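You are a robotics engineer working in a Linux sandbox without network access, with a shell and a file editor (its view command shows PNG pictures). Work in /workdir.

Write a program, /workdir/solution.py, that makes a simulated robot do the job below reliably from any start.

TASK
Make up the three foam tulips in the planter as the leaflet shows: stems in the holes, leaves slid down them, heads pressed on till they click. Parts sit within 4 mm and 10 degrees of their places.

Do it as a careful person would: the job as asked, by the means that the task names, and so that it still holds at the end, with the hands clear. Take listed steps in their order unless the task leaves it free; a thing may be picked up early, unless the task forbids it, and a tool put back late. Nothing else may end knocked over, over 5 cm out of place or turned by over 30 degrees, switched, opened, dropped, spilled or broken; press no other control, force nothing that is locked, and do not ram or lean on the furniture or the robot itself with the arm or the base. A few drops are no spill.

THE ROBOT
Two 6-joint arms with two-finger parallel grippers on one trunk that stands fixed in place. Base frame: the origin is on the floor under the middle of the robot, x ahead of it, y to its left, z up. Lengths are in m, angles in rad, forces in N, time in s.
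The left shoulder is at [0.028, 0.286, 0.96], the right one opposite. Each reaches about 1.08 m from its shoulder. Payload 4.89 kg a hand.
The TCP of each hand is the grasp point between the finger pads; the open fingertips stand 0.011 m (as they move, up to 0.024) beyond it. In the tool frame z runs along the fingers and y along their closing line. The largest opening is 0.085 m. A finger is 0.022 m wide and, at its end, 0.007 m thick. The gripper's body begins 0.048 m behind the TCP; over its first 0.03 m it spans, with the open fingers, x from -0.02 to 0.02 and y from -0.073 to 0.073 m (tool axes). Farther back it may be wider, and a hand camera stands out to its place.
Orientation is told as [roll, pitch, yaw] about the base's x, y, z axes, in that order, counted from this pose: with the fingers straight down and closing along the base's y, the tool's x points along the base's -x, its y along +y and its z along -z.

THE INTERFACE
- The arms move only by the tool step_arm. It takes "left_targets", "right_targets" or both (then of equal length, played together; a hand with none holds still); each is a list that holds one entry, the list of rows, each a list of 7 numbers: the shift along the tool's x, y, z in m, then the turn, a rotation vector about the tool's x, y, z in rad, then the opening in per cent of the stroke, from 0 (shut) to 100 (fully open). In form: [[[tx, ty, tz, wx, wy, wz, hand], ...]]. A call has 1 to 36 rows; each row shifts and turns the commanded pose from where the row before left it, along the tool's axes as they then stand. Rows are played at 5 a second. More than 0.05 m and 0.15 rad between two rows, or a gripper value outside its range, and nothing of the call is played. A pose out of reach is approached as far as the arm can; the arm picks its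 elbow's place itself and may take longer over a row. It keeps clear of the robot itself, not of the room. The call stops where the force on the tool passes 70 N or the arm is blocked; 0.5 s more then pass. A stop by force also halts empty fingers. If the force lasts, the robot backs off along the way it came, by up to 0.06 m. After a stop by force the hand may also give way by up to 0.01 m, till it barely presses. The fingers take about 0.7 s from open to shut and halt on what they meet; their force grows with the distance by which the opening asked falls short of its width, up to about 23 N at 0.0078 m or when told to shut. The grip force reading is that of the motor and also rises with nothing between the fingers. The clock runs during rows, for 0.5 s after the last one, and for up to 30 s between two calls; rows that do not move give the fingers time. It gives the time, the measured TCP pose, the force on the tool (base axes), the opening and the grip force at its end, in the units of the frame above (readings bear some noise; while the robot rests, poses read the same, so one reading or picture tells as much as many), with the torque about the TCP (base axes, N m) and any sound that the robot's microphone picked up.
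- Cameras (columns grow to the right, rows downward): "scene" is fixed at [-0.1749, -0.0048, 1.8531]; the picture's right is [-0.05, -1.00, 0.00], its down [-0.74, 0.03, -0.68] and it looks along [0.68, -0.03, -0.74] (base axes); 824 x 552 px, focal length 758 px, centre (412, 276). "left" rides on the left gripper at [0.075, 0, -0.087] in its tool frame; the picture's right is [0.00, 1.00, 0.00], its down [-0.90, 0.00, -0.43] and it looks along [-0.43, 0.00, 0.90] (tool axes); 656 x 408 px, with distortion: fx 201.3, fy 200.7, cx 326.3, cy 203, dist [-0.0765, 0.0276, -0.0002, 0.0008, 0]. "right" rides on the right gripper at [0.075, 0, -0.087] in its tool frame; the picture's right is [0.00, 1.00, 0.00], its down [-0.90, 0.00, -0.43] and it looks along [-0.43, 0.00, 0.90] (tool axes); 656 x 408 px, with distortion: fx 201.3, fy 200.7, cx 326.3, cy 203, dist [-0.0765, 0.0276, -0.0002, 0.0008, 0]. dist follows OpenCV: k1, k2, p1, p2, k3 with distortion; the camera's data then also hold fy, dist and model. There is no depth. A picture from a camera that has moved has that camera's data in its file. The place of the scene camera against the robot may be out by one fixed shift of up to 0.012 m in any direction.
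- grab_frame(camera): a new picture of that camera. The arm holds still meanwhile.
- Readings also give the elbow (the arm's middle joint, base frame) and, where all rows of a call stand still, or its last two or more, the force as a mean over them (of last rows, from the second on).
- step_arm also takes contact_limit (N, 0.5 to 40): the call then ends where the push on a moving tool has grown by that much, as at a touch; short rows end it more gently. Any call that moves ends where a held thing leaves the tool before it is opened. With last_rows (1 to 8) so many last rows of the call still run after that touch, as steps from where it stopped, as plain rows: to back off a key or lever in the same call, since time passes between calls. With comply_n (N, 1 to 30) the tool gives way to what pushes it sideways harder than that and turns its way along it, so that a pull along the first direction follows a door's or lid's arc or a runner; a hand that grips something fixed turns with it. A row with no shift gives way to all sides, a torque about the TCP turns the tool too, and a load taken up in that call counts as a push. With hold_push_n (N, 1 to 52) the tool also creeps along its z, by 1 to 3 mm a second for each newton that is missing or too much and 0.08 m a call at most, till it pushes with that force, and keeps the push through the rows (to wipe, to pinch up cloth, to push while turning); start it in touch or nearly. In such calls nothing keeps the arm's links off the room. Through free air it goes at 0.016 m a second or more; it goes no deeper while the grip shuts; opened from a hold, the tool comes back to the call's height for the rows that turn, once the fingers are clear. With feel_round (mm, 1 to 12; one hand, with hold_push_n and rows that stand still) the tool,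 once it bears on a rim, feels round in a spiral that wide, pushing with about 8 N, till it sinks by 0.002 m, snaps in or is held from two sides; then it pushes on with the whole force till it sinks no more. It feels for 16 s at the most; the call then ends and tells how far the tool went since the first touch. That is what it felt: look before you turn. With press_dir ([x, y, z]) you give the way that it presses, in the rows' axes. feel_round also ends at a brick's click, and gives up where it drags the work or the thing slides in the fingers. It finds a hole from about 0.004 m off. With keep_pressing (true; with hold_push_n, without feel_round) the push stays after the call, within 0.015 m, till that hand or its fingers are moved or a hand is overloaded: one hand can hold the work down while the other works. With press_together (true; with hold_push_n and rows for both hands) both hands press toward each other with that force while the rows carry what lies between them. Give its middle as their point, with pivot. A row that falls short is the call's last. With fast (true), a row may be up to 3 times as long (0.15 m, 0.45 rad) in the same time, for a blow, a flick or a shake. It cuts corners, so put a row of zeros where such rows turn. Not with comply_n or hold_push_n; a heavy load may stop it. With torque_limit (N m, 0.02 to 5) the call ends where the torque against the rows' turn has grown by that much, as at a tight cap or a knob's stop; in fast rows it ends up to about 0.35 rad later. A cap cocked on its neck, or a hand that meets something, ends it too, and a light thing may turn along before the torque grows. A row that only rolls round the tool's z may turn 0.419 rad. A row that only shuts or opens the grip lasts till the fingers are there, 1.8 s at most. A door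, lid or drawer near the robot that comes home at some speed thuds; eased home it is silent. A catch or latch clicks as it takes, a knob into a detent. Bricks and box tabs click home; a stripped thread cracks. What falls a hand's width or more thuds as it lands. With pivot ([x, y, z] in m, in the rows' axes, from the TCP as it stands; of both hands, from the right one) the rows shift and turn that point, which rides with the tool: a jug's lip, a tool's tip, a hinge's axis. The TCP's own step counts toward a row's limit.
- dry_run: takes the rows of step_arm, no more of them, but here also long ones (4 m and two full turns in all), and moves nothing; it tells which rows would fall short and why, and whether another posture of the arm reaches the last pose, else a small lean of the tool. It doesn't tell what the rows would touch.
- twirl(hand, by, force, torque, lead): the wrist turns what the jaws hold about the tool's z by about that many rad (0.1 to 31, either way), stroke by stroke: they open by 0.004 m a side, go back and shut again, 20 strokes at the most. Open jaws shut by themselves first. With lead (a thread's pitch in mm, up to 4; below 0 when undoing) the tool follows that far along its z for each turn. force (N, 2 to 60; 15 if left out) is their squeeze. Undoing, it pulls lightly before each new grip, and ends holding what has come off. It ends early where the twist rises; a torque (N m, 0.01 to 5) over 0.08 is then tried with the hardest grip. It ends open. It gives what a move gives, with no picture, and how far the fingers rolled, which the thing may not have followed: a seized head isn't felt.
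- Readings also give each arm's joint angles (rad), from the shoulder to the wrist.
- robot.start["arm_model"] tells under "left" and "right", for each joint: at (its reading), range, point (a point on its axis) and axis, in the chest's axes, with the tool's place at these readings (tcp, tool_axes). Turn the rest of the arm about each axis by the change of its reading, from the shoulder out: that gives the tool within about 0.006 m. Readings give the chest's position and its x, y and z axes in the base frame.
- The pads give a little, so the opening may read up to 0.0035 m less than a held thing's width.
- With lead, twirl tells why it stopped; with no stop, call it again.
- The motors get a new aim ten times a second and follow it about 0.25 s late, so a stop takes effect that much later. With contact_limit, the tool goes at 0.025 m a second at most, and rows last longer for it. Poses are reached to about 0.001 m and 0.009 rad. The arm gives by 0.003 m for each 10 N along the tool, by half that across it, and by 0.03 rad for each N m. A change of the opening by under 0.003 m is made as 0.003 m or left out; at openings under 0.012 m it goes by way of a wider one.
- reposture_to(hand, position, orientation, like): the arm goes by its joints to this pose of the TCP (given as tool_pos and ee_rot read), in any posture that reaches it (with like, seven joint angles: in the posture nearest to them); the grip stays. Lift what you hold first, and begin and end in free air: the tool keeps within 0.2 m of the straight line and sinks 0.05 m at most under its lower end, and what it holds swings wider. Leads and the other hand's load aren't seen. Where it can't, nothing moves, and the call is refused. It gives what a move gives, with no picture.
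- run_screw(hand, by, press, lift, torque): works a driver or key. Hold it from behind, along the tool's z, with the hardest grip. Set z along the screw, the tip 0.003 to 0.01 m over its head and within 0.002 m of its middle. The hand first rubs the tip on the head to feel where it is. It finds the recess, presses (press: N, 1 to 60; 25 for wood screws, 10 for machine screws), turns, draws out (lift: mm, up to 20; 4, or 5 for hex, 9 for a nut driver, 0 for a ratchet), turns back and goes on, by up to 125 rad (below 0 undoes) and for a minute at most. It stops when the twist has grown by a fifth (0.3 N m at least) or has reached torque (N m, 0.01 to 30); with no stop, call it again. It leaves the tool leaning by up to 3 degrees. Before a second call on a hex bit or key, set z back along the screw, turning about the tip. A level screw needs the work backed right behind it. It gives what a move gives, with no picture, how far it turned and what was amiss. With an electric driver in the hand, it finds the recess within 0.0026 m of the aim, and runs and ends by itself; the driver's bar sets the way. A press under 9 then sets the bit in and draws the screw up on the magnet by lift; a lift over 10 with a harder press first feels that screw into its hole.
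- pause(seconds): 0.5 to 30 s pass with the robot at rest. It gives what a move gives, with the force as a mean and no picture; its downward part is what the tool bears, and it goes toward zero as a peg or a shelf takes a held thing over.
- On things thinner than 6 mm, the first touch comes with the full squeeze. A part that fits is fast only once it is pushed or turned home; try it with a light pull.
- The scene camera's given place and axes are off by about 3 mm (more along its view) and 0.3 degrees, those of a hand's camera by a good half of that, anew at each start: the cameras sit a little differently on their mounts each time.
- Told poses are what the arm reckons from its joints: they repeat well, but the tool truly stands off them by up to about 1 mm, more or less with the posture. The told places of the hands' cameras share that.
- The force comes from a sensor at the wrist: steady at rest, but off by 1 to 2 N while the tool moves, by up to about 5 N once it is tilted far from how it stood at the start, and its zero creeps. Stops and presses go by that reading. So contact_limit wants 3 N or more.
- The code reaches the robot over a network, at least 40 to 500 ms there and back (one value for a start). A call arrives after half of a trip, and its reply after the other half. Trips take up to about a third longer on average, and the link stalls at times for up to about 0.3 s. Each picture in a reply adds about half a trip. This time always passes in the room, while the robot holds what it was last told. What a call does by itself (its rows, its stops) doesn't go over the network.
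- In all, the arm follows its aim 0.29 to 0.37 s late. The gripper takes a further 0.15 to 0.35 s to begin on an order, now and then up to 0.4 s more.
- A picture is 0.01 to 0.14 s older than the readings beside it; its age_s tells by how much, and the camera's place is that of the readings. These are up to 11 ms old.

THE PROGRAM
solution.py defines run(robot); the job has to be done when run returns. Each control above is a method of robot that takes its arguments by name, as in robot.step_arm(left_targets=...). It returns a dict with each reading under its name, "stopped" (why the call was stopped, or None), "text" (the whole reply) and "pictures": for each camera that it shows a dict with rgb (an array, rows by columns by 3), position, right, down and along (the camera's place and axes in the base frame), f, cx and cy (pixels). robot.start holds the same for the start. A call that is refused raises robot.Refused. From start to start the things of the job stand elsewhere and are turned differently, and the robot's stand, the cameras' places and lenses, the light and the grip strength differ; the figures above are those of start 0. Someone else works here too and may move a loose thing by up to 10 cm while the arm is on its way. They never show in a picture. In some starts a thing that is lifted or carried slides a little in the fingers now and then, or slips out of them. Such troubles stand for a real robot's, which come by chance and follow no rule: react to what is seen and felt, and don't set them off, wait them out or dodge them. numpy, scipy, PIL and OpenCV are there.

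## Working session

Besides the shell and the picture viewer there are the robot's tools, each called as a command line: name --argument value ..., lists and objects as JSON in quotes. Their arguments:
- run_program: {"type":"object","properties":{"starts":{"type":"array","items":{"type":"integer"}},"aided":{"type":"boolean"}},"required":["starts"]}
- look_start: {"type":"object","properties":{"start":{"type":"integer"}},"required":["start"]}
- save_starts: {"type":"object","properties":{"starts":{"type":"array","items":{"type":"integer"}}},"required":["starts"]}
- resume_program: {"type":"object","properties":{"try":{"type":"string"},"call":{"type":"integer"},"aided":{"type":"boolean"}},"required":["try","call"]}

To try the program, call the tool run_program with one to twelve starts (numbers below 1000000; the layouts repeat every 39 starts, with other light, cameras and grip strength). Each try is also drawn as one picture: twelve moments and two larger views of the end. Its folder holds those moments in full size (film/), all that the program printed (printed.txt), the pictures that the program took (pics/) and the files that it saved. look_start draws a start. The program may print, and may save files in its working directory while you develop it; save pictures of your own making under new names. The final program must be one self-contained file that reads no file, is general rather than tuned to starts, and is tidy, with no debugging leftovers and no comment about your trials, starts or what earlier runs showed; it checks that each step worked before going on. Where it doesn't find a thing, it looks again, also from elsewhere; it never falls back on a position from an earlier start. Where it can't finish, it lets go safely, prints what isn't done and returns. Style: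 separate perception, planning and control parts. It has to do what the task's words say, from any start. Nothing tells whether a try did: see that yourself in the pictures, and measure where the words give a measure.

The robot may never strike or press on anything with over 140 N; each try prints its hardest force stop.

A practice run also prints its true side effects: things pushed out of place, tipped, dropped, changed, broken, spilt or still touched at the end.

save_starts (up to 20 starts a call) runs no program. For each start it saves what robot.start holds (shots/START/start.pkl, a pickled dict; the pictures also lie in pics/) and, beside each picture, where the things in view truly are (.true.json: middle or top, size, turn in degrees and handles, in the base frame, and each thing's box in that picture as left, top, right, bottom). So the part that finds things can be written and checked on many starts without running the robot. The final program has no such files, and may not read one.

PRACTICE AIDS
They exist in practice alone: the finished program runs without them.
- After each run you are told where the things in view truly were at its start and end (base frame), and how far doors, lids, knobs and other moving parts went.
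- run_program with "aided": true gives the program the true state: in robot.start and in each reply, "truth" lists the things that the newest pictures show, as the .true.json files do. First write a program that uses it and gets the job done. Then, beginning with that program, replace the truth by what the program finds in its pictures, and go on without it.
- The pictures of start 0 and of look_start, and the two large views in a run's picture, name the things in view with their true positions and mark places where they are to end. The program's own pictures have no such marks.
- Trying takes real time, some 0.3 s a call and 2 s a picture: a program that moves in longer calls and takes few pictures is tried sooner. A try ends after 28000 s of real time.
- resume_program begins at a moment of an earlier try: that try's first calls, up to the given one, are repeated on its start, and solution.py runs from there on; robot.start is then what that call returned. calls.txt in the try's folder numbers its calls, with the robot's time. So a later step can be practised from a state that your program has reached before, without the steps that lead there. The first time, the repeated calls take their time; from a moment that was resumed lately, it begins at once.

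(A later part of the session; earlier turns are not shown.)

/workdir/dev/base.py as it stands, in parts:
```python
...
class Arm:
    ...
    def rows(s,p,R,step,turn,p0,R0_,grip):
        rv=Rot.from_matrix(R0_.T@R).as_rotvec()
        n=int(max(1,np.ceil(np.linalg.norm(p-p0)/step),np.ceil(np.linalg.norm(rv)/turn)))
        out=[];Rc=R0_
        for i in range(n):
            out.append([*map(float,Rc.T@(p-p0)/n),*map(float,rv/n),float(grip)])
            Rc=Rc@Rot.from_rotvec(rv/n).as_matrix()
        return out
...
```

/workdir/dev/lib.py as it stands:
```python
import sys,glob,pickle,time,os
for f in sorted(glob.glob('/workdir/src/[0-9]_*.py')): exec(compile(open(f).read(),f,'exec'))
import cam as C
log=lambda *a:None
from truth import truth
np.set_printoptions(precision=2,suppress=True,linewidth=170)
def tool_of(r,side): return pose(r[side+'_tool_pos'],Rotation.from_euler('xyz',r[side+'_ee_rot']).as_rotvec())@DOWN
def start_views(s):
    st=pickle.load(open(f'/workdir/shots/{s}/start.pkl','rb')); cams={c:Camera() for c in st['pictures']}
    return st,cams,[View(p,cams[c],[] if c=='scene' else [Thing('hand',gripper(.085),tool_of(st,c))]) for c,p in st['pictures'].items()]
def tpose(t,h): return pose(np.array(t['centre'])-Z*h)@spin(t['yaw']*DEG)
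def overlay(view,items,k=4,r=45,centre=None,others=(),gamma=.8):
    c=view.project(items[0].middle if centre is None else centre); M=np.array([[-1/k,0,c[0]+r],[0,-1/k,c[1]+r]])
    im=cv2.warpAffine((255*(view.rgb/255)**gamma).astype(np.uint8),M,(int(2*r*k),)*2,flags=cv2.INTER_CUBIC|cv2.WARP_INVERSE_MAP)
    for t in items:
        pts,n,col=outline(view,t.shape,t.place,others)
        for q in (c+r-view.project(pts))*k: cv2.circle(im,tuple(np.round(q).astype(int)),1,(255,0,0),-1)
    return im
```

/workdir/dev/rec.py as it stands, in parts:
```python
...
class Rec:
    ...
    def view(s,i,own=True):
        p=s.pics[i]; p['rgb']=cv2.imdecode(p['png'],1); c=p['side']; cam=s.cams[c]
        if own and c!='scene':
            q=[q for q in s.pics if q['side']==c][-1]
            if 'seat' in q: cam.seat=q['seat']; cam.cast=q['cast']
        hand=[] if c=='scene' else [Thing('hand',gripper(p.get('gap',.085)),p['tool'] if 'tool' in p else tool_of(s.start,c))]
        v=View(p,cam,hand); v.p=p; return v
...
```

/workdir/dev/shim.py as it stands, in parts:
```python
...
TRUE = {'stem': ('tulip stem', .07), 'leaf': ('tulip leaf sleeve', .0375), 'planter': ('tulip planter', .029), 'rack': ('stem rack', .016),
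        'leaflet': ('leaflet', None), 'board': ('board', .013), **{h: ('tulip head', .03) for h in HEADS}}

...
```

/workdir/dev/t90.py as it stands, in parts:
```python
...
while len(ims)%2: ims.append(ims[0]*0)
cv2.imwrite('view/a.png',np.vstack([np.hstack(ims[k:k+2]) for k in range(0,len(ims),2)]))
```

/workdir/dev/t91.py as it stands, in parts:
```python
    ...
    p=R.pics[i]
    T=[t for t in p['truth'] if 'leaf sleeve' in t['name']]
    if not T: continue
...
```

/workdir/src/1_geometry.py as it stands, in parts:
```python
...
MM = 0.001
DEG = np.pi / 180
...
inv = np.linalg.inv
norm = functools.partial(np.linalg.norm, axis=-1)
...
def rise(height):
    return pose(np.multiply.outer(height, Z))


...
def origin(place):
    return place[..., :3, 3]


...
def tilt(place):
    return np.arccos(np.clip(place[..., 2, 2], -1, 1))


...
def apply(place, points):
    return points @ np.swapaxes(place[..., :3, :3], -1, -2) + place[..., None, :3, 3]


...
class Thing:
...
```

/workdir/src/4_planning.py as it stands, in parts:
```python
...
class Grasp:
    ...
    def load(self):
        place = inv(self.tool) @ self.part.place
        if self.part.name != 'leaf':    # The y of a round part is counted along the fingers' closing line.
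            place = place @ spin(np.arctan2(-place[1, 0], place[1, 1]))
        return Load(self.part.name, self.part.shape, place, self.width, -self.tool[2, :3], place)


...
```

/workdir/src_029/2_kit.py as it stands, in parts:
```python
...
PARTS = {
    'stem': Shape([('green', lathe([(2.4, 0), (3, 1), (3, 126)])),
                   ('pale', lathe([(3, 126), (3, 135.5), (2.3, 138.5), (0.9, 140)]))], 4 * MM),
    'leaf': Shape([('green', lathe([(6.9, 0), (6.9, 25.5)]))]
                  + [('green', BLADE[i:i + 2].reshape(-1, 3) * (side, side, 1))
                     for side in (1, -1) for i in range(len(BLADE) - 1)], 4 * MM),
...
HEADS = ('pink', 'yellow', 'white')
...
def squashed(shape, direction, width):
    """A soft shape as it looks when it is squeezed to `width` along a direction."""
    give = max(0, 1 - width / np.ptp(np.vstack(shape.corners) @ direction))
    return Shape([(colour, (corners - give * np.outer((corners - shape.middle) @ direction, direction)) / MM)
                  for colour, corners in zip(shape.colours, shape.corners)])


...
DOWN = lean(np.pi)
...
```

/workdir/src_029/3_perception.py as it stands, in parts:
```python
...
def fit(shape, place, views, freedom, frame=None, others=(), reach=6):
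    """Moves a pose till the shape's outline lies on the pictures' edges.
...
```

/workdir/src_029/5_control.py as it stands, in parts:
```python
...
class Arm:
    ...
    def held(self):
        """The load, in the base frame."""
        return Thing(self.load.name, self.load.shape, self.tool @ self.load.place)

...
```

```bash
cd /workdir && awk '$1>=156 && $1<=166 || $1>=192 && $1<=201' runs/031_start186/log.txt | cut -c1-170; grep -n 'def fit_held' -B2 -A48 src/3_perception.py; grep -n 'def socket' -A16 src/4_planning.py
```

```text
156 p45     mv 7 6 e [0.3 -0.3 0.4] 0.21 F [0.0 -0.3 0.9] gap 14.80 8.20 t 377.20  
157 p46   held 0.74 None 14.80 <leaf e[0.6 0.2 -0.3] t0.2/1.0 y0.8> d [-0.1 -0.0 -0.0]
157 p46   planter 0.86 [0.0 0.5 -0.0] -0.17
157 p46   stem 0.82 <stem e[0.9 0.9 -0.1] t0.6/0.0>
158 p46     mv 5 3.50 e [-0.3 0.3 0.4] 0.49 F [0.5 0.3 1.2] gap 14.80 8.70 t 379.90  
159 p46     mv 9 3.50 e [-0.1 0.1 -0.8] 0.30 F [0.5 0.0 1.4] gap 14.80 8.30 t 382.60  
159 p46   ENTER 0.00 11.86
160 p46     mv 11 4 e [0.2 -0.1 0.7] 0.30 F [0.4 0.2 0.7] gap 14.80 8.40 t 385.70  
160 p46   HOME 27.36 False
161 p46     mv 2  e [-1.3 -1.0 -1.9] 0.67 F [-2.6 -1.5 -1.0] gap 69.60 0.10 t 388.40  
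162 p46     mv 5  e [0.9 0.7 1.5] 0.30 F [0.3 1.0 -0.2] gap 69.60 0.10 t 390.20  
163 p47   measure ('leaf', 2) 0.18 [0.4] <leaf e[99.6 -69.9 56.6] t0.1/0.0 y-76.8> off 0.30 -76.44
164 p47     mv 2  e [0.0 -0.1 -0.1] 0.00 F [0.2 1.0 -0.1] gap 14.80 5.30 t 393.10  
165 p47     mv 2  e [0.0 0.1 0.0] 0.00 F [0.2 0.9 -0.1] gap 14.40 35.10 t 394.60  
165 p47 SETBACK the leaf part does not show in its place 
166 p47     mv 14 15 e [-0.5 -0.7 0.0] 0.11 F [0.8 0.4 1.0] gap 14.40 35.60 t 398.20  
192 p59   held 0.38 None 7.00 <leaf e[-1.7 -0.8 -22.8] t2.7/5.0 y-7.3> d [2.9 -0.1 0.2]
192 p59   planter 0.79 [0.3 0.1 -0.0] -0.20
192 p59   stem 0.82 <stem e[1.0 0.3 -0.1] t0.1/0.0>
193 p59     mv 6 3.50 e [-0.2 -0.1 0.4] 0.25 F [0.9 -0.1 1.0] gap 7.00 23.50 t 486.50  
194 p59     mv 9 3.50 e [-0.1 -0.1 0.2] 0.29 F [1.1 -0.4 1.0] gap 7.00 24.20 t 489.10  
194 p59   ENTER 0.00 10.86
195 p59     mv 12 4 e [-0.2 1.0 -1.0] 0.29 F [1.5 -0.1 1.6] gap 7.00 23.40 t 492.40  
195 p59   HOME 29.05 False
196 p59     mv 2  e [-0.5 -0.1 -0.4] 0.44 F [0.3 -0.2 1.1] gap 70.70 0.00 t 494.70  
197 p59     mv 5  e [-0.1 -0.3 0.1] 0.00 F [1.6 -0.3 0.3] gap 70.70 0.00 t 496.50  
198 p60   measure ('leaf', 2) 0.18 [0.5] <leaf e[101.9 -71.8 57.4] t0.7/0.0 y-72.2> off 1.40 -72.65
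199 p60     mv 2  e [0.1 0.0 -0.1] 0.00 F [1.6 -0.3 0.2] gap 12.90 0.00 t 499.30  
200 p60     mv 2  e [0.0 0.0 0.0] 0.00 F [1.5 -0.2 0.5] gap 5.90 38.40 t 501.00  
200 p60 SETBACK the leaf part does not show in its place 
201 p60     mv 14 15 e [-0.2 -0.7 0.6] 0.18 F [1.0 -0.7 0.4] gap 4.80 37.90 t 504.60  
591-# --- Parts in the hand and in the planter --------------------------------------------------------
592-
593:def fit_held(view, part, gap, downs):
594-    """The pose of a part in the fingers, and the share of its outline found.
595-
596-    One picture says little of how far away the part is, so that is kept unless it fits better
597-    slid along one of the directions `downs`. How far a stem has slid does not show and has to be felt.
598-    """
599-    shape, tool = part.shape, view.own[0].place
600-    if part.name == 'stem':
601-        pivot = part.place @ rise((inv(part.place) @ tool)[2, 3])
602-        freedom = [0.4 * MM, 1.2 * MM, 0.1 * MM, 1.2 * DEG, 1.5 * DEG, 1e-5]
603-        return fit(shape, part.place, [view], freedom, pivot, reach=8)
604-    if part.name in HEADS:
605-        shape = squashed(shape, tool[:3, 1] @ part.place[:3, :3], gap + 0.5 * MM)
606-    freedom, fits = [2 * MM, 2 * MM, 0.1 * MM] + [4 * DEG if part.name == 'leaf' else 1 * DEG] * 3, []
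607-    for slide in [0 * Z] + [length * MM * down for down in downs for length in range(-9, 25, 3) if length]:
608-        start = pose(slide) @ part.place
609-        sight = Rotation.align_vectors([origin(start) - origin(view.place)], [Z])[0].as_rotvec()
610-        place, quality = fit(shape, start, [view], freedom, pose(origin(start), sight), reach=8)
611-        fits.append((quality - norm(origin(place) - origin(start)) / (18 * MM) - 0.055 * slide.any(), place, quality))
612-    return max(fits, key=first)[1:]
613-
614-
615-def fit_planted(views, part, mouth, others):
616-    """The pose of a part in the planter: a stem leans a little in its hole, and a leaf turns and slides on it."""
617-    if part.name != 'leaf':
618-        freedom = [0.5 * MM, 0.5 * MM, 0.4 * MM, 2 * DEG, 2 * DEG, 1e-5]
619-        return fit(part.shape, part.place, views, freedom, mouth @ rise(-18 * MM), others, reach=8)
620-    freedom, best = [0.7 * MM, 0.7 * MM, 2 * MM, 1 * DEG, 1 * DEG, 10 * DEG], (None, -1)
621-    for turn in np.array([0, -12, 12, -25, 25, -40, 40, -55, 55, -72, 72, 90]) * DEG:
622-        if best[1] < 0.78:
623-            best = max(best, fit(part.shape, part.place @ spin(turn), views, freedom, mouth, others, reach=8),
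624-                       key=lambda entry: entry[1])
625-    return best
626-
627-
126:    def socket(self, name, hole):
127-        """The pose at which a part's foot enters, and how far in it is to be brought."""
128-        if name == 'stem':
129-            return hole_pose(self.planter.place, hole), HOLE_DEPTHS[hole]
130-        tip = origin(self.fitted['stem', hole].place @ rise(STEM_LENGTH))
131-        return at(tip, self.seat(name, hole)), 28 * MM if name == 'leaf' else HEAD_SOCKET
132-
133-
134-class ArmModel:
135-    """One arm's joints and links."""
136-
137-    def __init__(self, start, side):
138-        model = start['arm_model'][side]
139-        chest, tool = pose(start['chest position']), pose(model['tcp'])
140-        chest[:3, :3], tool[:3, :3] = np.transpose(start['chest axes']), np.transpose(model['tool_axes'])
141-        self.used = norm(model['axis']) > 0.5
142-        self.rest, self.limits = np.array(model['at'])[self.used], np.array(model['range'])[self.used]
```

```bash
cd /workdir && awk '$1>=225 && $1<=329' runs/031_start185/log.txt | grep -v 'cand\|measure (.stem\|measure (.leaf' | cut -c1-190 | head -150
```

```text
225 p66     mv 36  e [-1.5 -0.8 -1.2] 0.34 F [0.5 -0.4 0.3] gap 23.50 21.30 t 557.00  
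226 p66     mv 9  e [0.4 0.3 -0.6] 0.27 F [0.7 -0.5 -0.5] gap 23.50 21.20 t 559.50  
227 p67   held 0.70 None 23.50 <leaf e[-0.3 -1.4 0.3] t0.7/0.0 y-2.5> d [0.4 -1.9 -0.9]
227 p67   stem 0.80 <stem e[0.1 -1.7 0.3] t0.3/0.0>
228 p67     mv 7 6 e [0.5 -0.5 0.4] 0.23 F [0.7 -0.5 1.0] gap 23.50 20.60 t 562.70  
229 p68   held 0.72 None 23.50 <leaf e[-0.8 -0.9 0.3] t0.4/0.0 y-1.9> d [0.0 0.0 0.1]
229 p68   stem 0.84 <stem e[-0.1 -1.7 0.3] t0.2/0.0>
230 p68     mv 5 3.50 e [0.1 0.3 -0.2] 0.25 F [0.3 -0.6 0.3] gap 23.50 21.20 t 564.90  
231 p68     mv 9 3.50 e [-0.4 0.4 -0.3] 0.41 F [0.5 -0.2 0.7] gap 23.50 20.80 t 567.50  
231 p68   ENTER 0.00 11.25
232 p68     mv 12 4 e [1.0 -0.1 -0.1] 0.38 F [1.0 -0.6 0.8] gap 23.50 20.90 t 570.60  
232 p68   HOME 27.99 False
233 p68     mv 2  e [0.0 0.1 0.1] 0.08 F [1.1 -0.8 0.5] gap 70.30 0.10 t 572.50  
234 p68     mv 5  e [-0.6 0.1 0.3] 0.05 F [1.1 -0.5 0.0] gap 70.30 0.00 t 574.20  
236 p69     mv 27  e [0.9 -0.4 0.3] 0.07 F [0.6 0.5 0.1] gap 70.30 0.00 t 581.20  
238 p70     mv 21  e [-0.6 -0.3 -0.4] 0.35 F [0.5 -0.7 0.0] gap 70.30 0.10 t 586.60  
240 p71     mv 36  e [-0.2 0.1 0.2] 0.36 F [0.5 0.2 -0.2] gap 70.30 0.10 t 595.10  
241 p71     mv 2  e [-0.2 0.1 0.2] 0.21 F [0.5 0.2 0.0] gap 70.30 0.10 t 596.20  
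242 p72   planter 0.92 [0.1 0.5 -0.0] -0.18
242 p72 PICK <pink e[0.7 -1.1 -0.9] t0.7/0.0> 0.10 slant 0.00 w 34.50
243 p72     mv 2  e [0.0 0.0 0.0] 0.00 F [0.2 0.2 0.0] gap 46.30 0.00 t 599.00  
244 p72     mv 10  e [0.3 -0.4 -0.2] 0.23 F [0.8 -0.4 0.4] gap 46.30 0.10 t 601.80  
245 p73   refit 0.63 1.00 <pink e[0.8 -1.9 -0.9] t1.0/0.0>
246 p73     mv 2  e [0.1 -0.3 -0.4] 0.62 F [0.8 -0.2 0.0] gap 46.30 0.10 t 603.10  
247 p73     mv 14 5 e [-0.3 0.1 -0.7] 0.12 F [0.9 -0.3 0.5] gap 46.30 0.00 t 606.60  
248 p73     mv 7  e [-0.1 0.1 1.2] 0.11 F [0.2 -0.2 1.9] gap 25.20 7.70 t 609.00  
249 p73     mv 10 8 e [0.0 -0.9 -2.0] 0.12 F [0.6 0.1 -0.1] gap 25.20 7.80 t 611.70  
250 p73     mv 5  e [0.6 0.2 0.2] 0.12 F [0.8 -0.2 -0.6] gap 25.20 8.10 t 613.40  
251 p74   held 0.62 None 25.20 <pink e[2.0 0.8 3.1] t0.6/0.0> d [2.4 2.5 4.3]
252 p74     mv 19  e [0.0 1.1 -0.1] 0.32 F [0.7 0.0 0.2] gap 25.20 7.30 t 618.40  
253 p75   held 0.66 None 25.20 <pink e[3.4 0.1 3.0] t0.1/1.0> d [0.3 0.1 -0.1]
253 p75   planter 0.83 [-0.8 1.6 -0.0] -0.38
253 p75   stem 0.48 <stem e[-0.2 -0.7 0.2] t1.5/0.0>
254 p75     mv 7 6 e [-0.1 -0.8 0.1] 0.26 F [0.4 -0.3 0.2] gap 32.40 22.50 t 620.80  
255 p76   held 0.54 None 32.40 <pink e[3.0 -0.5 2.3] t0.6/1.0> d [0.3 -0.2 0.0]
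255 p76   planter 0.62 [0.0 -0.5 -0.0] -0.19
255 p76 SETBACK the planter may have been moved 
256 p76     mv 14 15 e [-0.6 0.1 -0.3] 0.06 F [0.8 -0.4 -0.4] gap 33.60 21.30 t 624.70  
257 p77   held 0.52 None 33.60 <pink e[3.4 -0.4 1.9] t0.7/1.0> d [0.0 0.1 -0.1]
258 p77     mv 36  e [0.3 -0.2 0.4] 0.23 F [0.4 -0.2 0.1] gap 33.60 21.60 t 633.10  
259 p77     mv 16  e [0.1 -0.9 0.0] 0.38 F [0.7 0.3 0.6] gap 33.60 21.60 t 637.00  
260 p78   held 0.53 None 33.60 <pink e[-1.8 -1.6 1.7] t15.0/16.0> d [1.5 -1.4 -0.0]
261 p78     mv 17  e [0.7 0.6 -1.3] 0.22 F [1.0 -0.6 0.0] gap 33.60 21.90 t 641.70  
262 p79   held 0.68 None 33.60 <pink e[-2.9 -2.0 4.5] t5.8/6.0> d [-0.6 -1.2 2.1]
263 p79     mv 17  e [-0.3 0.0 -0.2] 0.11 F [1.0 -0.5 0.1] gap 33.60 21.90 t 646.50  
264 p80   held 0.67 None 33.60 <pink e[-2.5 -2.3 4.4] t5.7/6.0> d [0.2 -0.5 -0.1]
265 p80     mv 17  e [0.1 -0.0 0.2] 0.15 F [1.2 -0.6 -0.2] gap 33.60 21.80 t 651.20  
266 p81   held 0.67 None 33.60 <pink e[-3.0 -2.8 3.7] t5.8/6.0> d [-0.0 -0.2 -0.1]
267 p81     mv 17  e [-0.1 -0.2 0.0] 0.35 F [0.7 -0.4 -0.3] gap 33.60 21.70 t 656.00  
268 p82   held 0.64 None 33.60 <pink e[-3.0 -2.9 3.7] t5.9/6.0> d [0.0 0.3 0.2]
268 p82 planter q 0.86
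269 p82     mv 33  e [-1.1 -1.0 0.2] 0.12 F [0.3 0.2 0.2] gap 33.60 21.50 t 664.00  
270 p83   held 0.57 None 33.60 <pink e[-3.4 -3.4 3.8] t15.8/16.0> d [-0.1 -0.0 -0.1]
271 p83     mv 31  e [0.1 -0.1 0.3] 0.29 F [0.2 0.4 0.9] gap 33.60 21.50 t 671.70  
272 p84   held 0.59 None 33.60 <pink e[2.9 -4.4 2.7] t25.9/26.0> d [-0.3 -0.7 -0.4]
273 p84     mv 24  e [0.2 -0.0 -0.0] 0.41 F [0.7 -0.6 0.5] gap 33.60 21.60 t 678.00  
274 p85   held 0.65 None 33.60 <pink e[1.7 -3.2 5.0] t14.0/14.0> d [0.2 -0.6 -0.1]
275 p85     mv 36  e [-0.1 -0.0 -0.4] 0.19 F [0.8 -0.4 0.1] gap 33.10 21.60 t 686.60  
276 p85     mv 36  e [-0.1 -0.9 0.4] 0.11 F [0.2 0.1 -0.1] gap 33.10 21.70 t 694.60  
277 p85     mv 14  e [0.0 0.5 -0.5] 0.34 F [0.6 0.1 0.4] gap 33.10 21.70 t 698.10  
278 p86   held 0.60 None 33.10 <pink e[6.9 1.7 4.4] t16.1/17.0> d [1.7 -0.2 3.0]
278 p86   planter 0.90 [0.1 -0.4 -0.0] 0.01
278 p86 planter <planter e[0.2 -0.3 0.3] t0.0/0.0 y-0.2>
278 p86 stock <rack e[-0.2 -1.5 0.0] t0.0/0.0> <board e[4.2 -3.9 0.0] t0.0/0.0> <board e[0.6 -0.8 3.0] t0.0/0.0> <yellow e[1.6 -1.4 -0.8] t0.8/0.0> <white e[1.4 -1.2 -1.0] t0.7/0.0>
279 p86     mv 15  e [0.1 -0.2 0.4] 0.29 F [0.9 -0.3 0.6] gap 33.10 22.20 t 706.40  
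280 p87   held 0.59 None 33.10 <pink e[5.3 0.9 5.5] t0.4/4.0> d [0.2 -0.1 -0.0]
280 p87   planter 0.81 [-0.7 -0.1 -0.0] -0.24
280 p87   stem 0.43 <stem e[0.3 -0.5 0.2] t1.5/0.0>
281 p87     mv 8 6 e [0.3 0.2 0.3] 0.32 F [0.4 0.1 0.4] gap 33.10 21.90 t 709.00  
282 p88   held 0.56 None 33.10 <pink e[5.6 0.6 5.4] t0.3/4.0> d [0.2 -0.1 -0.1]
282 p88   planter 0.68 [-0.9 -0.6 -0.0] -0.20
282 p88   stem 0.56 <stem e[0.4 -0.6 0.2] t1.7/0.0>
283 p88     mv 5 3.50 e [0.6 -0.4 0.9] 0.44 F [0.8 -0.2 0.1] gap 33.10 21.80 t 711.10  
284 p88     mv 2  e [-0.6 0.7 -0.2] 0.35 F [0.6 -0.1 0.6] gap 33.10 21.70 t 712.20  
285 p88     mv 2  e [0.5 -0.4 -0.1] 0.24 F [0.3 0.3 0.5] gap 33.10 21.80 t 713.40  
286 p88     mv 2  e [-0.5 0.9 -0.1] 0.24 F [0.4 -0.3 0.0] gap 33.10 22.30 t 714.50  
287 p88     mv 9 3.50 e [-0.3 1.0 16.7] 0.61 F [0.4 -0.5 1.3] gap 33.10 22.10 t 715.60 stopped in row 3 (right hand): the force on the tool changed by as much as  
287 p88   ENTER 0.00 -5.70
288 p88     mv 7 15 e [0.2 -0.9 0.3] 0.13 F [0.9 -0.3 -0.4] gap 33.10 22.00 t 717.70  
289 p88     mv 1 6 e [-0.0 -0.1 0.2] 0.35 F [0.7 -0.1 -0.8] gap 33.10 21.70 t 718.60  
290 p89   held 0.56 None 33.10 <pink e[5.6 0.6 6.1] t0.6/4.0> d [0.4 0.3 5.7]
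290 p89   planter 0.65 [-0.5 -0.8 -0.0] -0.15
290 p89   stem 0.51 <stem e[0.4 -0.7 0.2] t1.6/0.0>
291 p89     mv 7 3.50 e [-0.4 0.8 -0.2] 0.32 F [1.1 -0.3 1.2] gap 33.10 21.80 t 721.10  
292 p89     mv 2  e [0.3 -0.4 -0.2] 0.30 F [0.3 0.3 0.6] gap 33.10 21.90 t 722.30  
293 p89     mv 2  e [-0.4 -0.5 -0.1] 0.42 F [0.9 -0.1 0.1] gap 33.10 22.10 t 723.40  
294 p89     mv 2  e [0.7 0.8 -0.1] 0.43 F [0.7 0.1 -0.6] gap 33.10 21.60 t 724.50  
295 p89     mv 9 3.50 e [0.4 1.0 16.7] 0.37 F [1.0 -0.7 1.5] gap 33.10 21.70 t 725.70 stopped in row 3 (right hand): the force on the tool changed by as much as  
295 p89   ENTER 0.00 -5.74
296 p89     mv 7 15 e [-0.6 -0.9 -0.1] 0.11 F [1.1 -0.3 0.1] gap 33.10 21.80 t 727.90  
297 p89     mv 1 6 e [1.2 -0.0 -0.0] 0.46 F [0.9 -0.3 -0.2] gap 33.10 21.40 t 728.80  
298 p90   held 0.57 None 33.10 <pink e[5.9 1.0 6.2] t0.6/4.0> d [-0.2 -0.1 6.1]
298 p90   planter 0.69 [-0.4 -0.4 -0.0] -0.06
298 p90   stem 0.49 <stem e[0.5 -0.8 0.2] t1.8/1.0>
299 p90     mv 7 3.50 e [-0.4 0.3 0.1] 0.21 F [1.1 0.0 0.5] gap 33.10 21.20 t 731.20  
300 p90     mv 9 3.50 e [0.1 0.5 1.1] 0.24 F [0.0 -0.4 1.1] gap 33.10 22.20 t 734.10 stopped in row 9 (right hand): the force on the tool changed by as much as  
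300 p90   ENTER 2.50 9.89
301 p90     mv 9 4 e [1.0 -3.0 12.5] 0.20 F [-0.7 -0.3 1.2] gap 33.10 22.00 t 735.50 stopped in row 4 (right hand): the force on the tool changed by as much as  
301 p90   HOME 10.49 True
302 p90     mv 2  e [0.0 -0.1 0.1] 0.52 F [0.8 0.0 0.1] gap 47.30 0.10 t 737.00  thud, thud, thud, thud
303 p90     mv 5  e [0.2 -0.5 -0.2] 0.10 F [1.0 -0.4 -0.2] gap 46.80 0.00 t 738.70  
304 p91   measure ('pink', 0) 0.02 [0.2] <pink e[197.1 -302.6 134.3] t0.5/0.0> off 1.11 -0.00
305 p91     mv 2  e [0.1 0.0 -0.1] 0.00 F [1.0 -0.2 -0.5] gap 22.10 0.00 t 740.70  
306 p91     mv 2  e [0.0 0.0 0.0] 0.00 F [0.9 -0.2 -0.3] gap 18.00 0.10 t 742.00  
307 p91     mv 2  e [0.0 0.0 0.0] 0.00 F [1.2 -0.1 -0.3] gap 13.90 0.10 t 743.50  
307 p91 SETBACK the pink part does not show in its place 
308 p91     mv 9 15 e [0.3 0.0 0.3] 0.00 F [1.0 0.3 -0.1] gap 13.90 0.10 t 746.00  
309 p91     mv 2  e [0.0 0.0 -0.2] 0.00 F [1.0 0.0 -0.2] gap 85.20 0.10 t 748.00  
310 p91     mv 33  e [-0.1 0.6 -0.4] 0.26 F [0.9 -0.3 0.2] gap 85.20 0.00 t 755.40  
312 p92     mv 9  e [-0.0 0.3 -0.4] 0.33 F [1.1 -0.4 0.1] gap 85.20 0.00 t 758.40  
314 p93     mv 9  e [0.1 -0.8 0.1] 0.38 F [1.5 -0.7 -0.1] gap 85.20 0.00 t 761.40  
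316 p94     mv 9  e [0.8 1.4 0.2] 0.17 F [1.2 -0.4 -0.2] gap 85.20 0.00 t 764.40  
318 p95     mv 9  e [-0.0 0.3 0.0] 0.17 F [1.2 -0.4 -0.1] gap 85.20 0.00 t 767.40  
319 p96 planter q 0.78
320 p96     mv 17  e [-0.5 -0.3 -2.1] 0.30 F [1.1 -0.3 0.4] gap 85.20 0.10 t 772.20  
322 p97     mv 21  e [0.3 0.0 0.7] 0.12 F [1.1 0.4 0.4] gap 85.20 0.10 t 777.70  
324 p98     mv 9  e [-0.5 -0.8 0.5] 0.20 F [0.7 0.0 -0.1] gap 85.20 0.10 t 780.90  
326 p99     mv 36  e [-0.2 0.9 -0.8] 0.33 F [0.8 0.7 0.5] gap 85.20 0.10 t 789.60  
327 p99     mv 20  e [0.5 -0.8 -0.1] 0.42 F [1.0 -0.1 0.0] gap 85.20 0.10 t 794.30  
328 p100   planter 0.82 [0.2 -0.6 -0.0] 0.21
328 p100 planter <planter e[0.1 -0.5 0.3] t0.0/0.0 y-0.5>
328 p100   measure ('pink', 0) 0.02 [0.5 0.0 0.0 0.0] <pink e[197.9 -303.8 134.3] t0.3/0.0> off 0.58 0.00
328 p100 stock <rack e[-1.8 -0.8 0.0] t0.0/0.0> <board e[0.6 -0.8 3.0] t0.0/0.0> <board e[2.1 -6.0 0.0] t0.0/0.0> <yellow e[1.5 -1.0 -1.0] t0.5/0.0> <white e[2.1 -1.6 -0.4] t0.5/0.0>
328 p100 SETBACK no pink part is to be seen 
329 p100     mv 9 15 e [-0.4 0.3 0.1] 0.00 F [0.5 -0.2 -0.1] gap 85.20 0.00 t 808.00  
```

```bash
cd /workdir && grep -n 'def overlay' -A22 dev/lib.py; grep -n '^def fit(' -B1 -A62 src/3_perception.py; grep -h -B1 -A3 'HOME' runs/0{2[0-9],3[0-9]}_*/log.txt | grep -A3 HOME | awk '/HOME/{h=$4; b=$5} /measure \(.(pink|white|yellow)/{print h}' | sort -n | awk '{a[NR]=$1} END{print NR; for(i=0;i<=20;i++) printf "%s ", a[int(1+i*(NR-1)/20)]; print ""}'
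```

```text
12:def overlay(view,items,k=4,r=45,centre=None,others=(),gamma=.8):
13-    c=view.project(items[0].middle if centre is None else centre); M=np.array([[-1/k,0,c[0]+r],[0,-1/k,c[1]+r]])
14-    im=cv2.warpAffine((255*(view.rgb/255)**gamma).astype(np.uint8),M,(int(2*r*k),)*2,flags=cv2.INTER_CUBIC|cv2.WARP_INVERSE_MAP)
15-    for t in items:
16-        pts,n,col=outline(view,t.shape,t.place,others)
17-        for q in (c+r-view.project(pts))*k: cv2.circle(im,tuple(np.round(q).astype(int)),1,(255,0,0),-1)
18-    return im
278-
279:def fit(shape, place, views, freedom, frame=None, others=(), reach=6):
280-    """Moves a pose till the shape's outline lies on the pictures' edges.
281-
282-    `freedom` holds how far it may plausibly shift along and turn about the axes of `frame`, and `reach`
283-    how many pixels it may be out. Returns the pose and the share of its outline that was found.
284-    """
285-    frame = pose(origin(place)) if frame is None else frame
286-    freedom, change = np.asarray(freedom, float), np.zeros(6)
287-    for slack in (reach, reach * 0.7, max(reach / 3, 3), 3, 2, 2):
288-        now = frame @ pose(change[:3], change[3:]) @ inv(frame) @ place
289-        matrix, vector = np.eye(6), -change / freedom
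290-        found, total = 0, 0
291-        for view in views:
292-            points, normals, colours = outline(view, shape, now, others)
293-            if len(points) < 6:
294-                continue
295-            pixels = view.project(points)
296-            miss, sure = find_edges(view, pixels, normals, colours, int(np.ceil(slack)))
297-            moves = [np.broadcast_to(a, points.shape) for a in frame[:3, :3].T]
298-            moves += [np.cross(a, points - origin(frame)) for a in frame[:3, :3].T]
299-            slopes = np.column_stack([((view.project(points + 1e-5 * move) - pixels) * normals).sum(1) * 1e5
300-                                      for move in moves]) * freedom
301-            blur = np.hypot(0.5, 0.4 * MM * view.focal[0] / norm(points - origin(view.place)))
302-            weight = sure ** 2 / (1 + (miss / (blur * slack / 2)) ** 2) / blur ** 2 * min(0.6, 40 / len(points))
303-            # An outline that is too wide or too narrow all round says nothing of the pose.
304-            evenly = weight / (weight.sum() + 4)
305-            matrix += (slopes.T * weight) @ (slopes - evenly @ slopes)
306-            vector += (slopes.T * weight) @ (miss - evenly @ miss)
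307-            found += (ramp(sure, 0.1, 0.35) * ramp(np.abs(miss) / blur, 2.5, 1.5)).sum()
308-            total += len(points)
309-        change += np.linalg.solve(matrix, vector) * freedom
310-    return frame @ pose(change[:3], change[3:]) @ inv(frame) @ place, found / (total + 8)
311-
312-
313-# --- The planter ---------------------------------------------------------------------------------
314-
315-def hole_pose(planter, hole):
316-    """The mouth of a hole, counted from 0 to 2."""
317-    return planter @ pose([(hole - 1) * HOLE_SPACING, 0, SOIL_HEIGHT])
318-
319-
320-def find_hole(view, mouth, others):
321-    """The middle of the dark spot of an empty hole near the pose `mouth`, or None."""
322-    grid = Grid(mouth @ rise(-2 * MM), 12 * MM, 0.3 * MM)
323-    pixels = view.project(grid.points)
324-    if sample(view.clear, pixels).min() < 0.5 or view.hides(origin(mouth @ rise(4 * MM))[None], others)[0]:
325-        return None
326-    green = sample(view.rgb[..., 1], pixels)
327-    dark = 1 - green / max(np.median(green), 1)
328-    smooth = cv2.GaussianBlur(dark, (0, 0), 5)
329-    _, depth, _, cell = cv2.minMaxLoc(smooth)
330-    spot = grid.points[cell[::-1]]
331-    for _ in range(3):
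332-        weight = ramp(dark, 0.4 * depth, 0.8 * depth) * (norm(grid.points - spot) < 5.5 * MM)
333-        spot = np.tensordot(weight, grid.points, 2) / weight.sum() if weight.any() else spot
334-    radius = np.sqrt(weight.sum() / np.pi) * grid.cell
335-    return spot if depth > 0.3 and 2 * MM < radius < 5 * MM and norm(spot - origin(mouth)) < 9 * MM else None
336-
337-
338-def fit_planter(views, planter, others):
339-    return fit(SOIL, planter, views, [8 * MM, 8 * MM, 1e-5, 1e-5, 1e-5, 0.1], others=others)
340-
341-
157
9.07 10.46 11.46 12.04 12.31 12.98 13.36 13.45 13.68 13.82 14.05 14.11 14.24 14.32 14.40 14.54 14.67 14.78 15.00 15.21 16.18 
```

```bash
cd /workdir && cat > dev/t92.py <<'E'
import sys; sys.path.insert(0,'dev')
from rec import *
def true_head(p):
    T=[t for t in p['truth'] if 'tulip head' in t['name']]
    t=min(T,key=lambda t:norm(np.subtract(t['centre'],origin(p['tool']))))
    return t
R=Rec(sys.argv[1]); rows=[]
for i in map(int,sys.argv[2:]):
    v=R.view(i); p=v.p; t=true_head(p); est=p['held']
    tr=est.copy(); tr[:3,3]=np.array(t['centre'])-est[:3,2]*.03
    sh=squashed(PARTS[p['name']], p['tool'][:3,1]@est[:3,:3], p['gap']+.5*MM)
    c=origin(tr@rise(.03))
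    rows.append(np.vstack([overlay(v,[Thing(p['name'],sh,P)],k=3,r=62,centre=c) for P in (tr,est)]))
    print(i,p['gap'],np.round(apply(inv(p['tool']),np.array([origin(tr),origin(est)]))*1e3,1).tolist(), fit(sh,tr,[v],[1e-5]*6,reach=3)[1], fit(sh,est,[v],[1e-5]*6,reach=3)[1])
cv2.imwrite('view/a.png',np.hstack(rows)[:,:,::-1])
E
python dev/t92.py 031_start185 74 76 88 90
```

```text
74 0.0252 [[1.6, 0.1, 41.4], [2.9, 1.9, 38.4]] 0.3034322601347234 0.6160070634789745
76 0.0324 [[2.0, -0.3, 40.7], [3.1, 2.6, 38.5]] 0.33655566180933133 0.5350401790205934
88 0.0331 [[1.1, -1.3, 39.0], [5.6, 2.4, 33.8]] 0.27298318958799234 0.5479307343288895
90 0.0331 [[0.8, -1.4, 39.4], [5.9, 2.3, 33.4]] 0.271428495124105 0.5788491254428413
```

View /workdir/view/a.png

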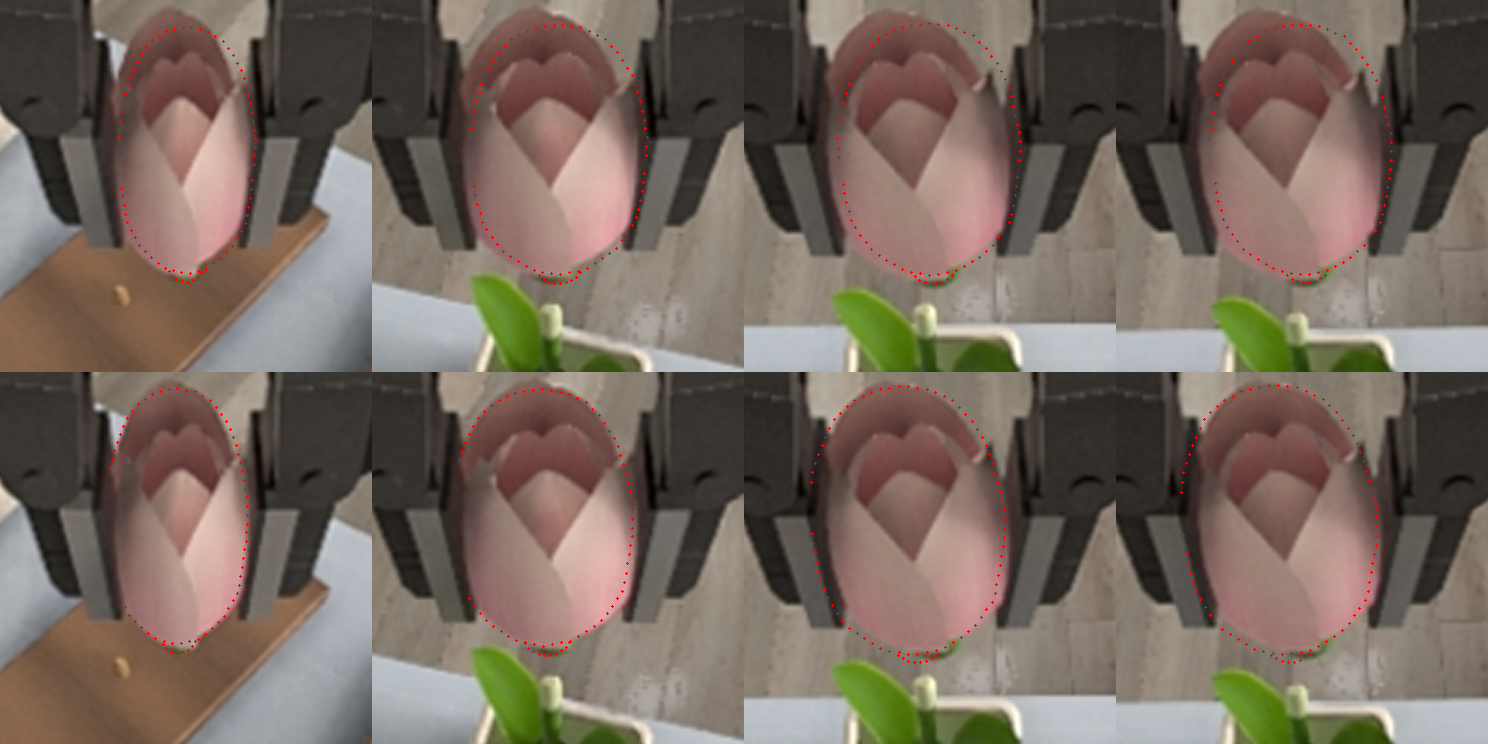

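```bash
cd /workdir && ls -d runs/*/rec.pkl | wc -l && cat > dev/t93.py <<'E'
# collect sequences of held-head / held-leaf looks with truth
import sys; sys.path.insert(0,'dev')
from rec import *
out=[]
for d in sorted(glob.glob('/workdir/runs/*/rec.pkl')):
    name=d.split('/')[-2]
    if int(name[:3])<16: continue
    try: r=pickle.load(open(d,'rb'))
    except Exception as e: print(name,e); continue
    if not any(p.get('truth') for p in r['pics'][3:6]): continue
    seq=[]; last=-9
    for i,p in enumerate(r['pics']):
        if 'held' in p and p['name']!='stem' and p.get('truth'):
            if i!=last+1 or not seq or seq[-1][-1]['name']!=p['name']: seq.append([])
            key='tulip head' if p['name'] in HEADS else 'leaf sleeve'
            T=[t for t in p['truth'] if key in t['name']]
            if not T: continue
            t=min(T,key=lambda t:norm(np.subtract(t['centre'],origin(p['tool']))))
            q={k:p[k] for k in p if k not in('truth','things','rgb')}; q['true']=t; q['id']=(name,i); seq[-1].append(q); last=i
    out+=[s for s in seq if s]
pickle.dump(out,open('dev/held.pkl','wb')); print(len(out), sum(map(len,out)))
E
python dev/t93.py; ls -la dev/held.pkl; cat > dev/t94.py <<'E'
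import sys; sys.path.insert(0,'dev')
from rec import *
S=pickle.load(open('dev/held.pkl','rb'))
rows=[]
for s in S:
    if s[0]['name'] not in HEADS: continue
    f=lambda P:origin(P@rise(.03))
    p0=s[0]; prior=f(p0['prior'])
    tr=[apply(inv(p['tool']),np.array([p['true']['centre']]))[0] for p in s]
    es=[f(inv(p['tool'])@p['held']) for p in s]
    if max(norm(t-prior) for t in tr)>.05: continue
    k=min(2,len(s)-1)
    rows.append(np.r_[tr[0]-prior,tr[k]-prior,es[k]-tr[k],tilt(p0['prior']@DOWN)/DEG/1e3,p0.get('slide',0)]*1e3)
rows=np.array(rows); np.set_printoptions(precision=1,suppress=True,linewidth=200)
print(len(rows))
for q in (1,5,25,50,75,95,99): print(q,np.percentile(rows,q,axis=0))
m=(rows[:,5]<3)&(rows[:,9]<40)
print('no slide',m.sum())
for q in (0,5,25,50,75,95,100): print(q,np.percentile(rows[m],q,axis=0))
print(rows[~m])
E
python dev/t94.py
```

```text
122
420 1206
-rw-r--r-- 1 agent agent 470490249 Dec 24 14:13 dev/held.pkl
175
1 [-2.  -0.9 -2.5 -2.  -0.9 -3.  -2.5 -1.5 -3.7  0.   0. ]
5 [-1.7 -0.6 -2.  -1.7 -0.7 -2.7 -1.8 -1.2 -2.5  0.1  0. ]
25 [-0.6 -0.2 -1.3 -0.5 -0.3 -1.9 -1.1 -0.2 -0.4  0.2  0. ]
50 [ 0.2  0.1 -0.7  0.2  0.  -1.2 -0.3  0.4  1.1  0.3  0. ]
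75 [ 1.   0.4  0.2  1.   0.4 -0.3  0.4  1.   1.8  0.5  0. ]
95 [ 2.   0.9  9.   1.7  0.8  7.9  1.8  1.9  2.7 80.4  7.9]
99 [  2.5   1.2  18.9   2.5   1.1  19.6   2.9   2.4   3.4 115.9  20.1]
no slide 142
0 [-2.2 -0.9 -3.1 -1.9 -1.  -3.5 -2.8 -1.7 -3.3  0.   0. ]
5 [-1.7 -0.6 -2.1 -1.5 -0.6 -2.8 -1.8 -1.2 -2.3  0.1  0. ]
25 [-0.5 -0.2 -1.4 -0.3 -0.3 -2.  -1.1 -0.2  0.1  0.2  0. ]
50 [ 0.2  0.1 -0.9  0.3 -0.  -1.6 -0.4  0.3  1.2  0.3  0. ]
75 [ 1.   0.4 -0.5  1.1  0.3 -0.9  0.3  1.   1.8  0.4  0. ]
95 [ 1.9  0.8  0.6  1.7  0.7  0.1  1.7  1.9  2.6 15.   0. ]
100 [ 2.4  1.2  2.7  2.6  1.   1.9  2.8  2.9  3.  30.2  0. ]
[[ -1.2   1.2   1.2  -1.2   1.2   1.2   0.6  -1.1  -1.6 115.7   0. ]
 [ -0.8   0.4   0.9   0.2  -0.2  -0.2  -0.3   0.1   0.6  60.    0. ]
 [  0.9   0.5  -1.3  -5.4   0.7   5.6   3.1  -0.9  -6.5   0.4   0. ]
 [ -0.8   0.4   0.2  -0.5   0.5   0.    0.    0.4   0.2  40.2   0. ]
 [  0.6   0.4   1.2   0.6   0.4   1.2  -0.3  -0.2  -1.2  96.8   0. ]
 [  0.3  -0.3   1.9   0.3  -0.3   2.    0.4   0.4  -1.4  40.3   0. ]
 [ -0.3  -0.4   1.   -0.3  -0.4   1.    0.9  -0.7  -0.4 117.2   0. ]
 [  1.    1.7   2.4   0.9   1.9   1.1  -3.   -1.8   4.3  59.9   0. ]
 [ -2.   -0.7   0.9  -2.   -0.7   0.9   2.    0.1  -0.8 116.4   0. ]
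 [  1.1   0.6   2.    1.1   0.6   2.   -1.5   1.2  -2.1  59.9   0. ]
 [ -0.3   0.5  -0.4   0.8   0.5  -1.1  -1.1   1.1   1.2  45.    0. ]
 [ -0.6   0.7   0.7  -0.6   0.7   0.7   0.7   0.2  -0.9  92.7   0. ]
 [ -0.7   0.8   1.4  -0.7   0.8   1.4   1.   -0.1  -1.2  98.    0. ]
 [ -0.4   0.2   0.5   0.1   0.5  -0.1   0.    0.8   0.5  49.8   0. ]
 [ -0.2   0.   19.3   0.5   0.3  19.6  -0.3  -1.4   1.6   0.4  20.7]
 [  0.8  -0.2  18.7   0.7   0.2  19.8   0.9   0.9  -1.2   0.2  20.6]
 [  2.5  -0.2   4.7   1.7   0.1   6.2  -1.6   0.4   2.9   0.4   6.4]
 [ -1.7  -0.2   3.3  -1.7  -0.2   3.3   1.8   0.3  -3.3 111.1   0. ]
 [  2.4  -0.1  10.1   2.5   0.2   8.6   0.3   1.   -1.3   0.2  11.5]
 [ -0.1  -0.1  18.8   0.1  -0.4  18.6   0.7   0.8  -0.2   0.4  19.7]
 [ -1.7  -1.3  21.2  -2.   -0.6  21.3   1.6   1.1  -3.4   0.4  20. ]
 [ -1.1  -0.1  16.6  -0.8   0.2  16.4  -0.3   1.3   1.1   0.2  16.5]
 [ -1.3  -0.1  17.9  -1.4   0.6  18.1   3.9   0.9  -4.7   0.3  18.7]
 [ -0.4   0.1  16.8  -0.4   0.2  16.   -0.4   0.3   1.7   0.1  17. ]
 [ -0.7   0.4  13.1  -0.6   0.3  11.1  -0.2   0.7   3.5   0.3  13.6]
 [ -0.5  -0.    0.7  -0.5  -0.    0.7   0.4   1.7  -0.4  79.9   0. ]
 [  1.    0.4  -0.    1.    0.4  -0.   -0.5   1.3   1.   81.5   0. ]
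 [ -0.3   1.    2.1   0.9   1.1  -0.9  -1.4   0.6   1.2  60.1   0. ]
 [  2.6  -0.6   0.5   2.6  -0.6   0.5  -1.3  -0.    1.1  96.7   0. ]
 [  2.1   0.9   2.7   1.5   1.1   0.2   0.7  -0.7   0.5  70.2   0. ]
 [ -0.7  -0.3   8.6  -1.6  -0.5   7.6  -0.6  -1.    3.4   0.3   0. ]
 [ -0.2   0.2   8.1   0.1  -1.    7.1   0.9   2.4  -0.5   0.2   0. ]
 [  0.4  -0.1   0.2   0.1  -0.5  -0.4  -0.5  -0.5   0.6  40.3   0. ]]
```

```bash
cd /workdir && cat > dev/t95.py <<'E'
import sys; sys.path.insert(0,'dev')
from rec import *
S=pickle.load(open('dev/held.pkl','rb'))
rows=[];ids=[]
for s in S:
    if s[0]['name']!='leaf': continue
    f=lambda P:origin(P@rise(.0375))
    p0=s[0]; prior=f(p0['prior'])
    tr=[apply(inv(p['tool']),np.array([p['true']['centre']]))[0] for p in s]
    es=[f(inv(p['tool'])@p['held']) for p in s]
    if max(norm(t-prior) for t in tr)>.05: continue
    k=min(2,len(s)-1)
    rows.append(np.r_[tr[0]-prior,tr[k]-prior,es[k]-tr[k],tilt(p0['prior']@DOWN)/DEG/1e3,p0.get('slide',0),(tilt(s[k]['held'])/DEG-s[k]['true']['tilt'])/1e3,s[k]['gap']]*1e3); ids.append(p0['id'])
rows=np.array(rows); np.set_printoptions(precision=1,suppress=True,linewidth=200)
print(len(rows))
m=(norm(rows[:,3:6])<4)&(rows[:,9]<40)
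print('no slide',m.sum())
for q in (0,5,25,50,75,95,100): print(q,np.percentile(rows[m],q,axis=0))
for r,i in zip(rows,ids):
    if norm(r[3:6])>=4: print(r,i)
E
python dev/t95.py
```

```text
216
no slide 178
0 [-3.5 -1.8 -3.3 -2.8 -1.8 -3.5 -6.8 -2.  -5.1  0.   0.  -7.6 14.4]
5 [-1.5 -0.9 -1.7 -1.5 -1.  -2.  -1.8 -1.2 -2.3  0.1  0.  -1.8 15.9]
25 [-0.6 -0.4 -1.1 -0.6 -0.3 -1.3 -1.  -0.2 -0.1  0.2  0.  -0.7 16. ]
50 [-0.1 -0.  -0.7  0.1 -0.  -0.8 -0.1  0.4  0.6  0.4  0.  -0.1 18.3]
75 [ 0.8  0.3 -0.3  0.8  0.4 -0.4  0.6  1.   1.2 14.6  0.   0.3 18.8]
95 [ 1.9  0.7  0.4  1.7  0.9  0.9  1.3  1.8  2.1 21.5  0.   0.7 63.5]
100 [ 2.9  1.6  1.7  3.1  1.6  3.5  2.7  2.5  8.4 39.8  0.   1.7 63.7]
[  0.3  -0.3  -4.6   1.1  -0.2 -10.7  -0.6   0.6  -0.3   0.4   0.   -0.3  15.6] ('020_start101', 28)
[-0.5 -0.  -0.5 -0.1  0.7 -5.7 -0.4 -1.2 -0.5  0.2  0.   0.5 16. ] ('021_start107', 28)
[ 1.5 -0.1 12.4  1.6  0.  13.1 -0.  -0.5  2.3  0.1 13.6 -0.3 18.5] ('022_start128', 28)
[ 5.4  0.4 16.7  5.4  0.  16.5 -0.6 -1.   0.7 14.9 18.3 -0.6 18.7] ('022_start130', 110)
[-0.1  0.2 17.7 -0.1 -0.  17.2  0.4  1.1  0.9  0.1 18.9 -1.2 16.3] ('022_start132', 63)
[ 1.6 -0.1  6.3  0.5  0.4  6.3  0.9  1.1 -0.4  0.1  6.5  0.1 17.3] ('023_start132', 28)
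[-0.3  0.8 -1.7  0.7  0.1 -6.1 -3.2 -0.4  5.5  0.2  0.  -1.6 16.1] ('023_start132', 38)
[ 1.2  0.1  8.6  0.2 -0.  11.   2.4 -0.8 -1.5  0.2  9.2  0.8 18.4] ('023_start134', 33)
[-0.1  0.2 16.1 -0.4  0.1 16.2  2.3  0.2 -0.6  0.2 16.9 -1.4 16.5] ('023_start135', 56)
[ 6.2  0.6 17.   8.1 -0.1 20.9 -0.   1.7 -0.7 15.3 18.8 -0.8 18.9] ('023_start136', 33)
[ 6.2 -0.7  5.3  6.2 -0.7  5.3 -1.1  1.1  1.7 39.8  8.9 -0.2 64. ] ('023_start136', 38)
[ 5.2 -0.2  8.6  5.4 -0.1  8.8  0.1 -0.6  1.2 30.2 10.2  0.6 18.7] ('023_start139', 80)
[-0.3  0.1  6.9 -0.3  0.1  6.9  0.8 -0.3 -0.7  0.5  7.1 -0.4 64. ] ('023_start139', 85)
[ 4.9  0.4 17.9  4.7  0.7 18.1  1.1 -0.6  0.2 15.2 19.8 -0.5 18.7] ('023_start139', 96)
[ 0.5 -0.5 -0.8  0.8  0.9 -9.6 -2.1  0.3  0.3  0.5  0.  -0.4 15.6] ('024_start155', 40)
[ -0.5  -0.4  10.3  -0.5  -0.4  10.3  -0.1   0.3 -10.2   0.1   0.  -19.7  18.3] ('025_start159', 30)
[ 1.1 -0.4 -0.6  0.2 -0.2 -4.8 -0.4  0.8 -1.2  0.3  0.   0.2 16. ] ('031_start175', 28)
[-0.2 -0.1 -0.9  2.8 -0.5  4.3 -0.4  0.2 -1.8 14.8  0.   0.4 18.4] ('031_start175', 33)
[ 0.3 -3.  -4.2  0.3 -3.  -4.2 -1.5 -0.6  5.  39.6  0.  -0.7 63.3] ('031_start177', 49)
[ 0.6 -0.2 -1.8 -0.4 -0.3 -5.8 -1.7 -0.5  5.2  0.5  0.  -0.3 16.1] ('031_start185', 30)
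[  0.8  -0.3  -0.4   0.7  -0.8  23.9  -2.2  -0.8 -24.4   0.2   0.  -13.7  15.2] ('031_start186', 29)
[  0.1   0.9 -12.3   0.6   0.6 -13.   -0.5   0.3   6.5   6.9   0.   -5.1  15.2] ('031_start186', 35)
[  2.5  -7.9 -21.5   2.   -8.4 -21.8  -2.   -0.    3.5  16.3   0.   -0.1   4.4] ('031_start186', 61)
[-0.  -0.2 -0.5  0.5  0.3 -4.4 -1.2 -0.3  4.1  0.4  0.  -0.6 16.1] ('031_start192', 28)
```

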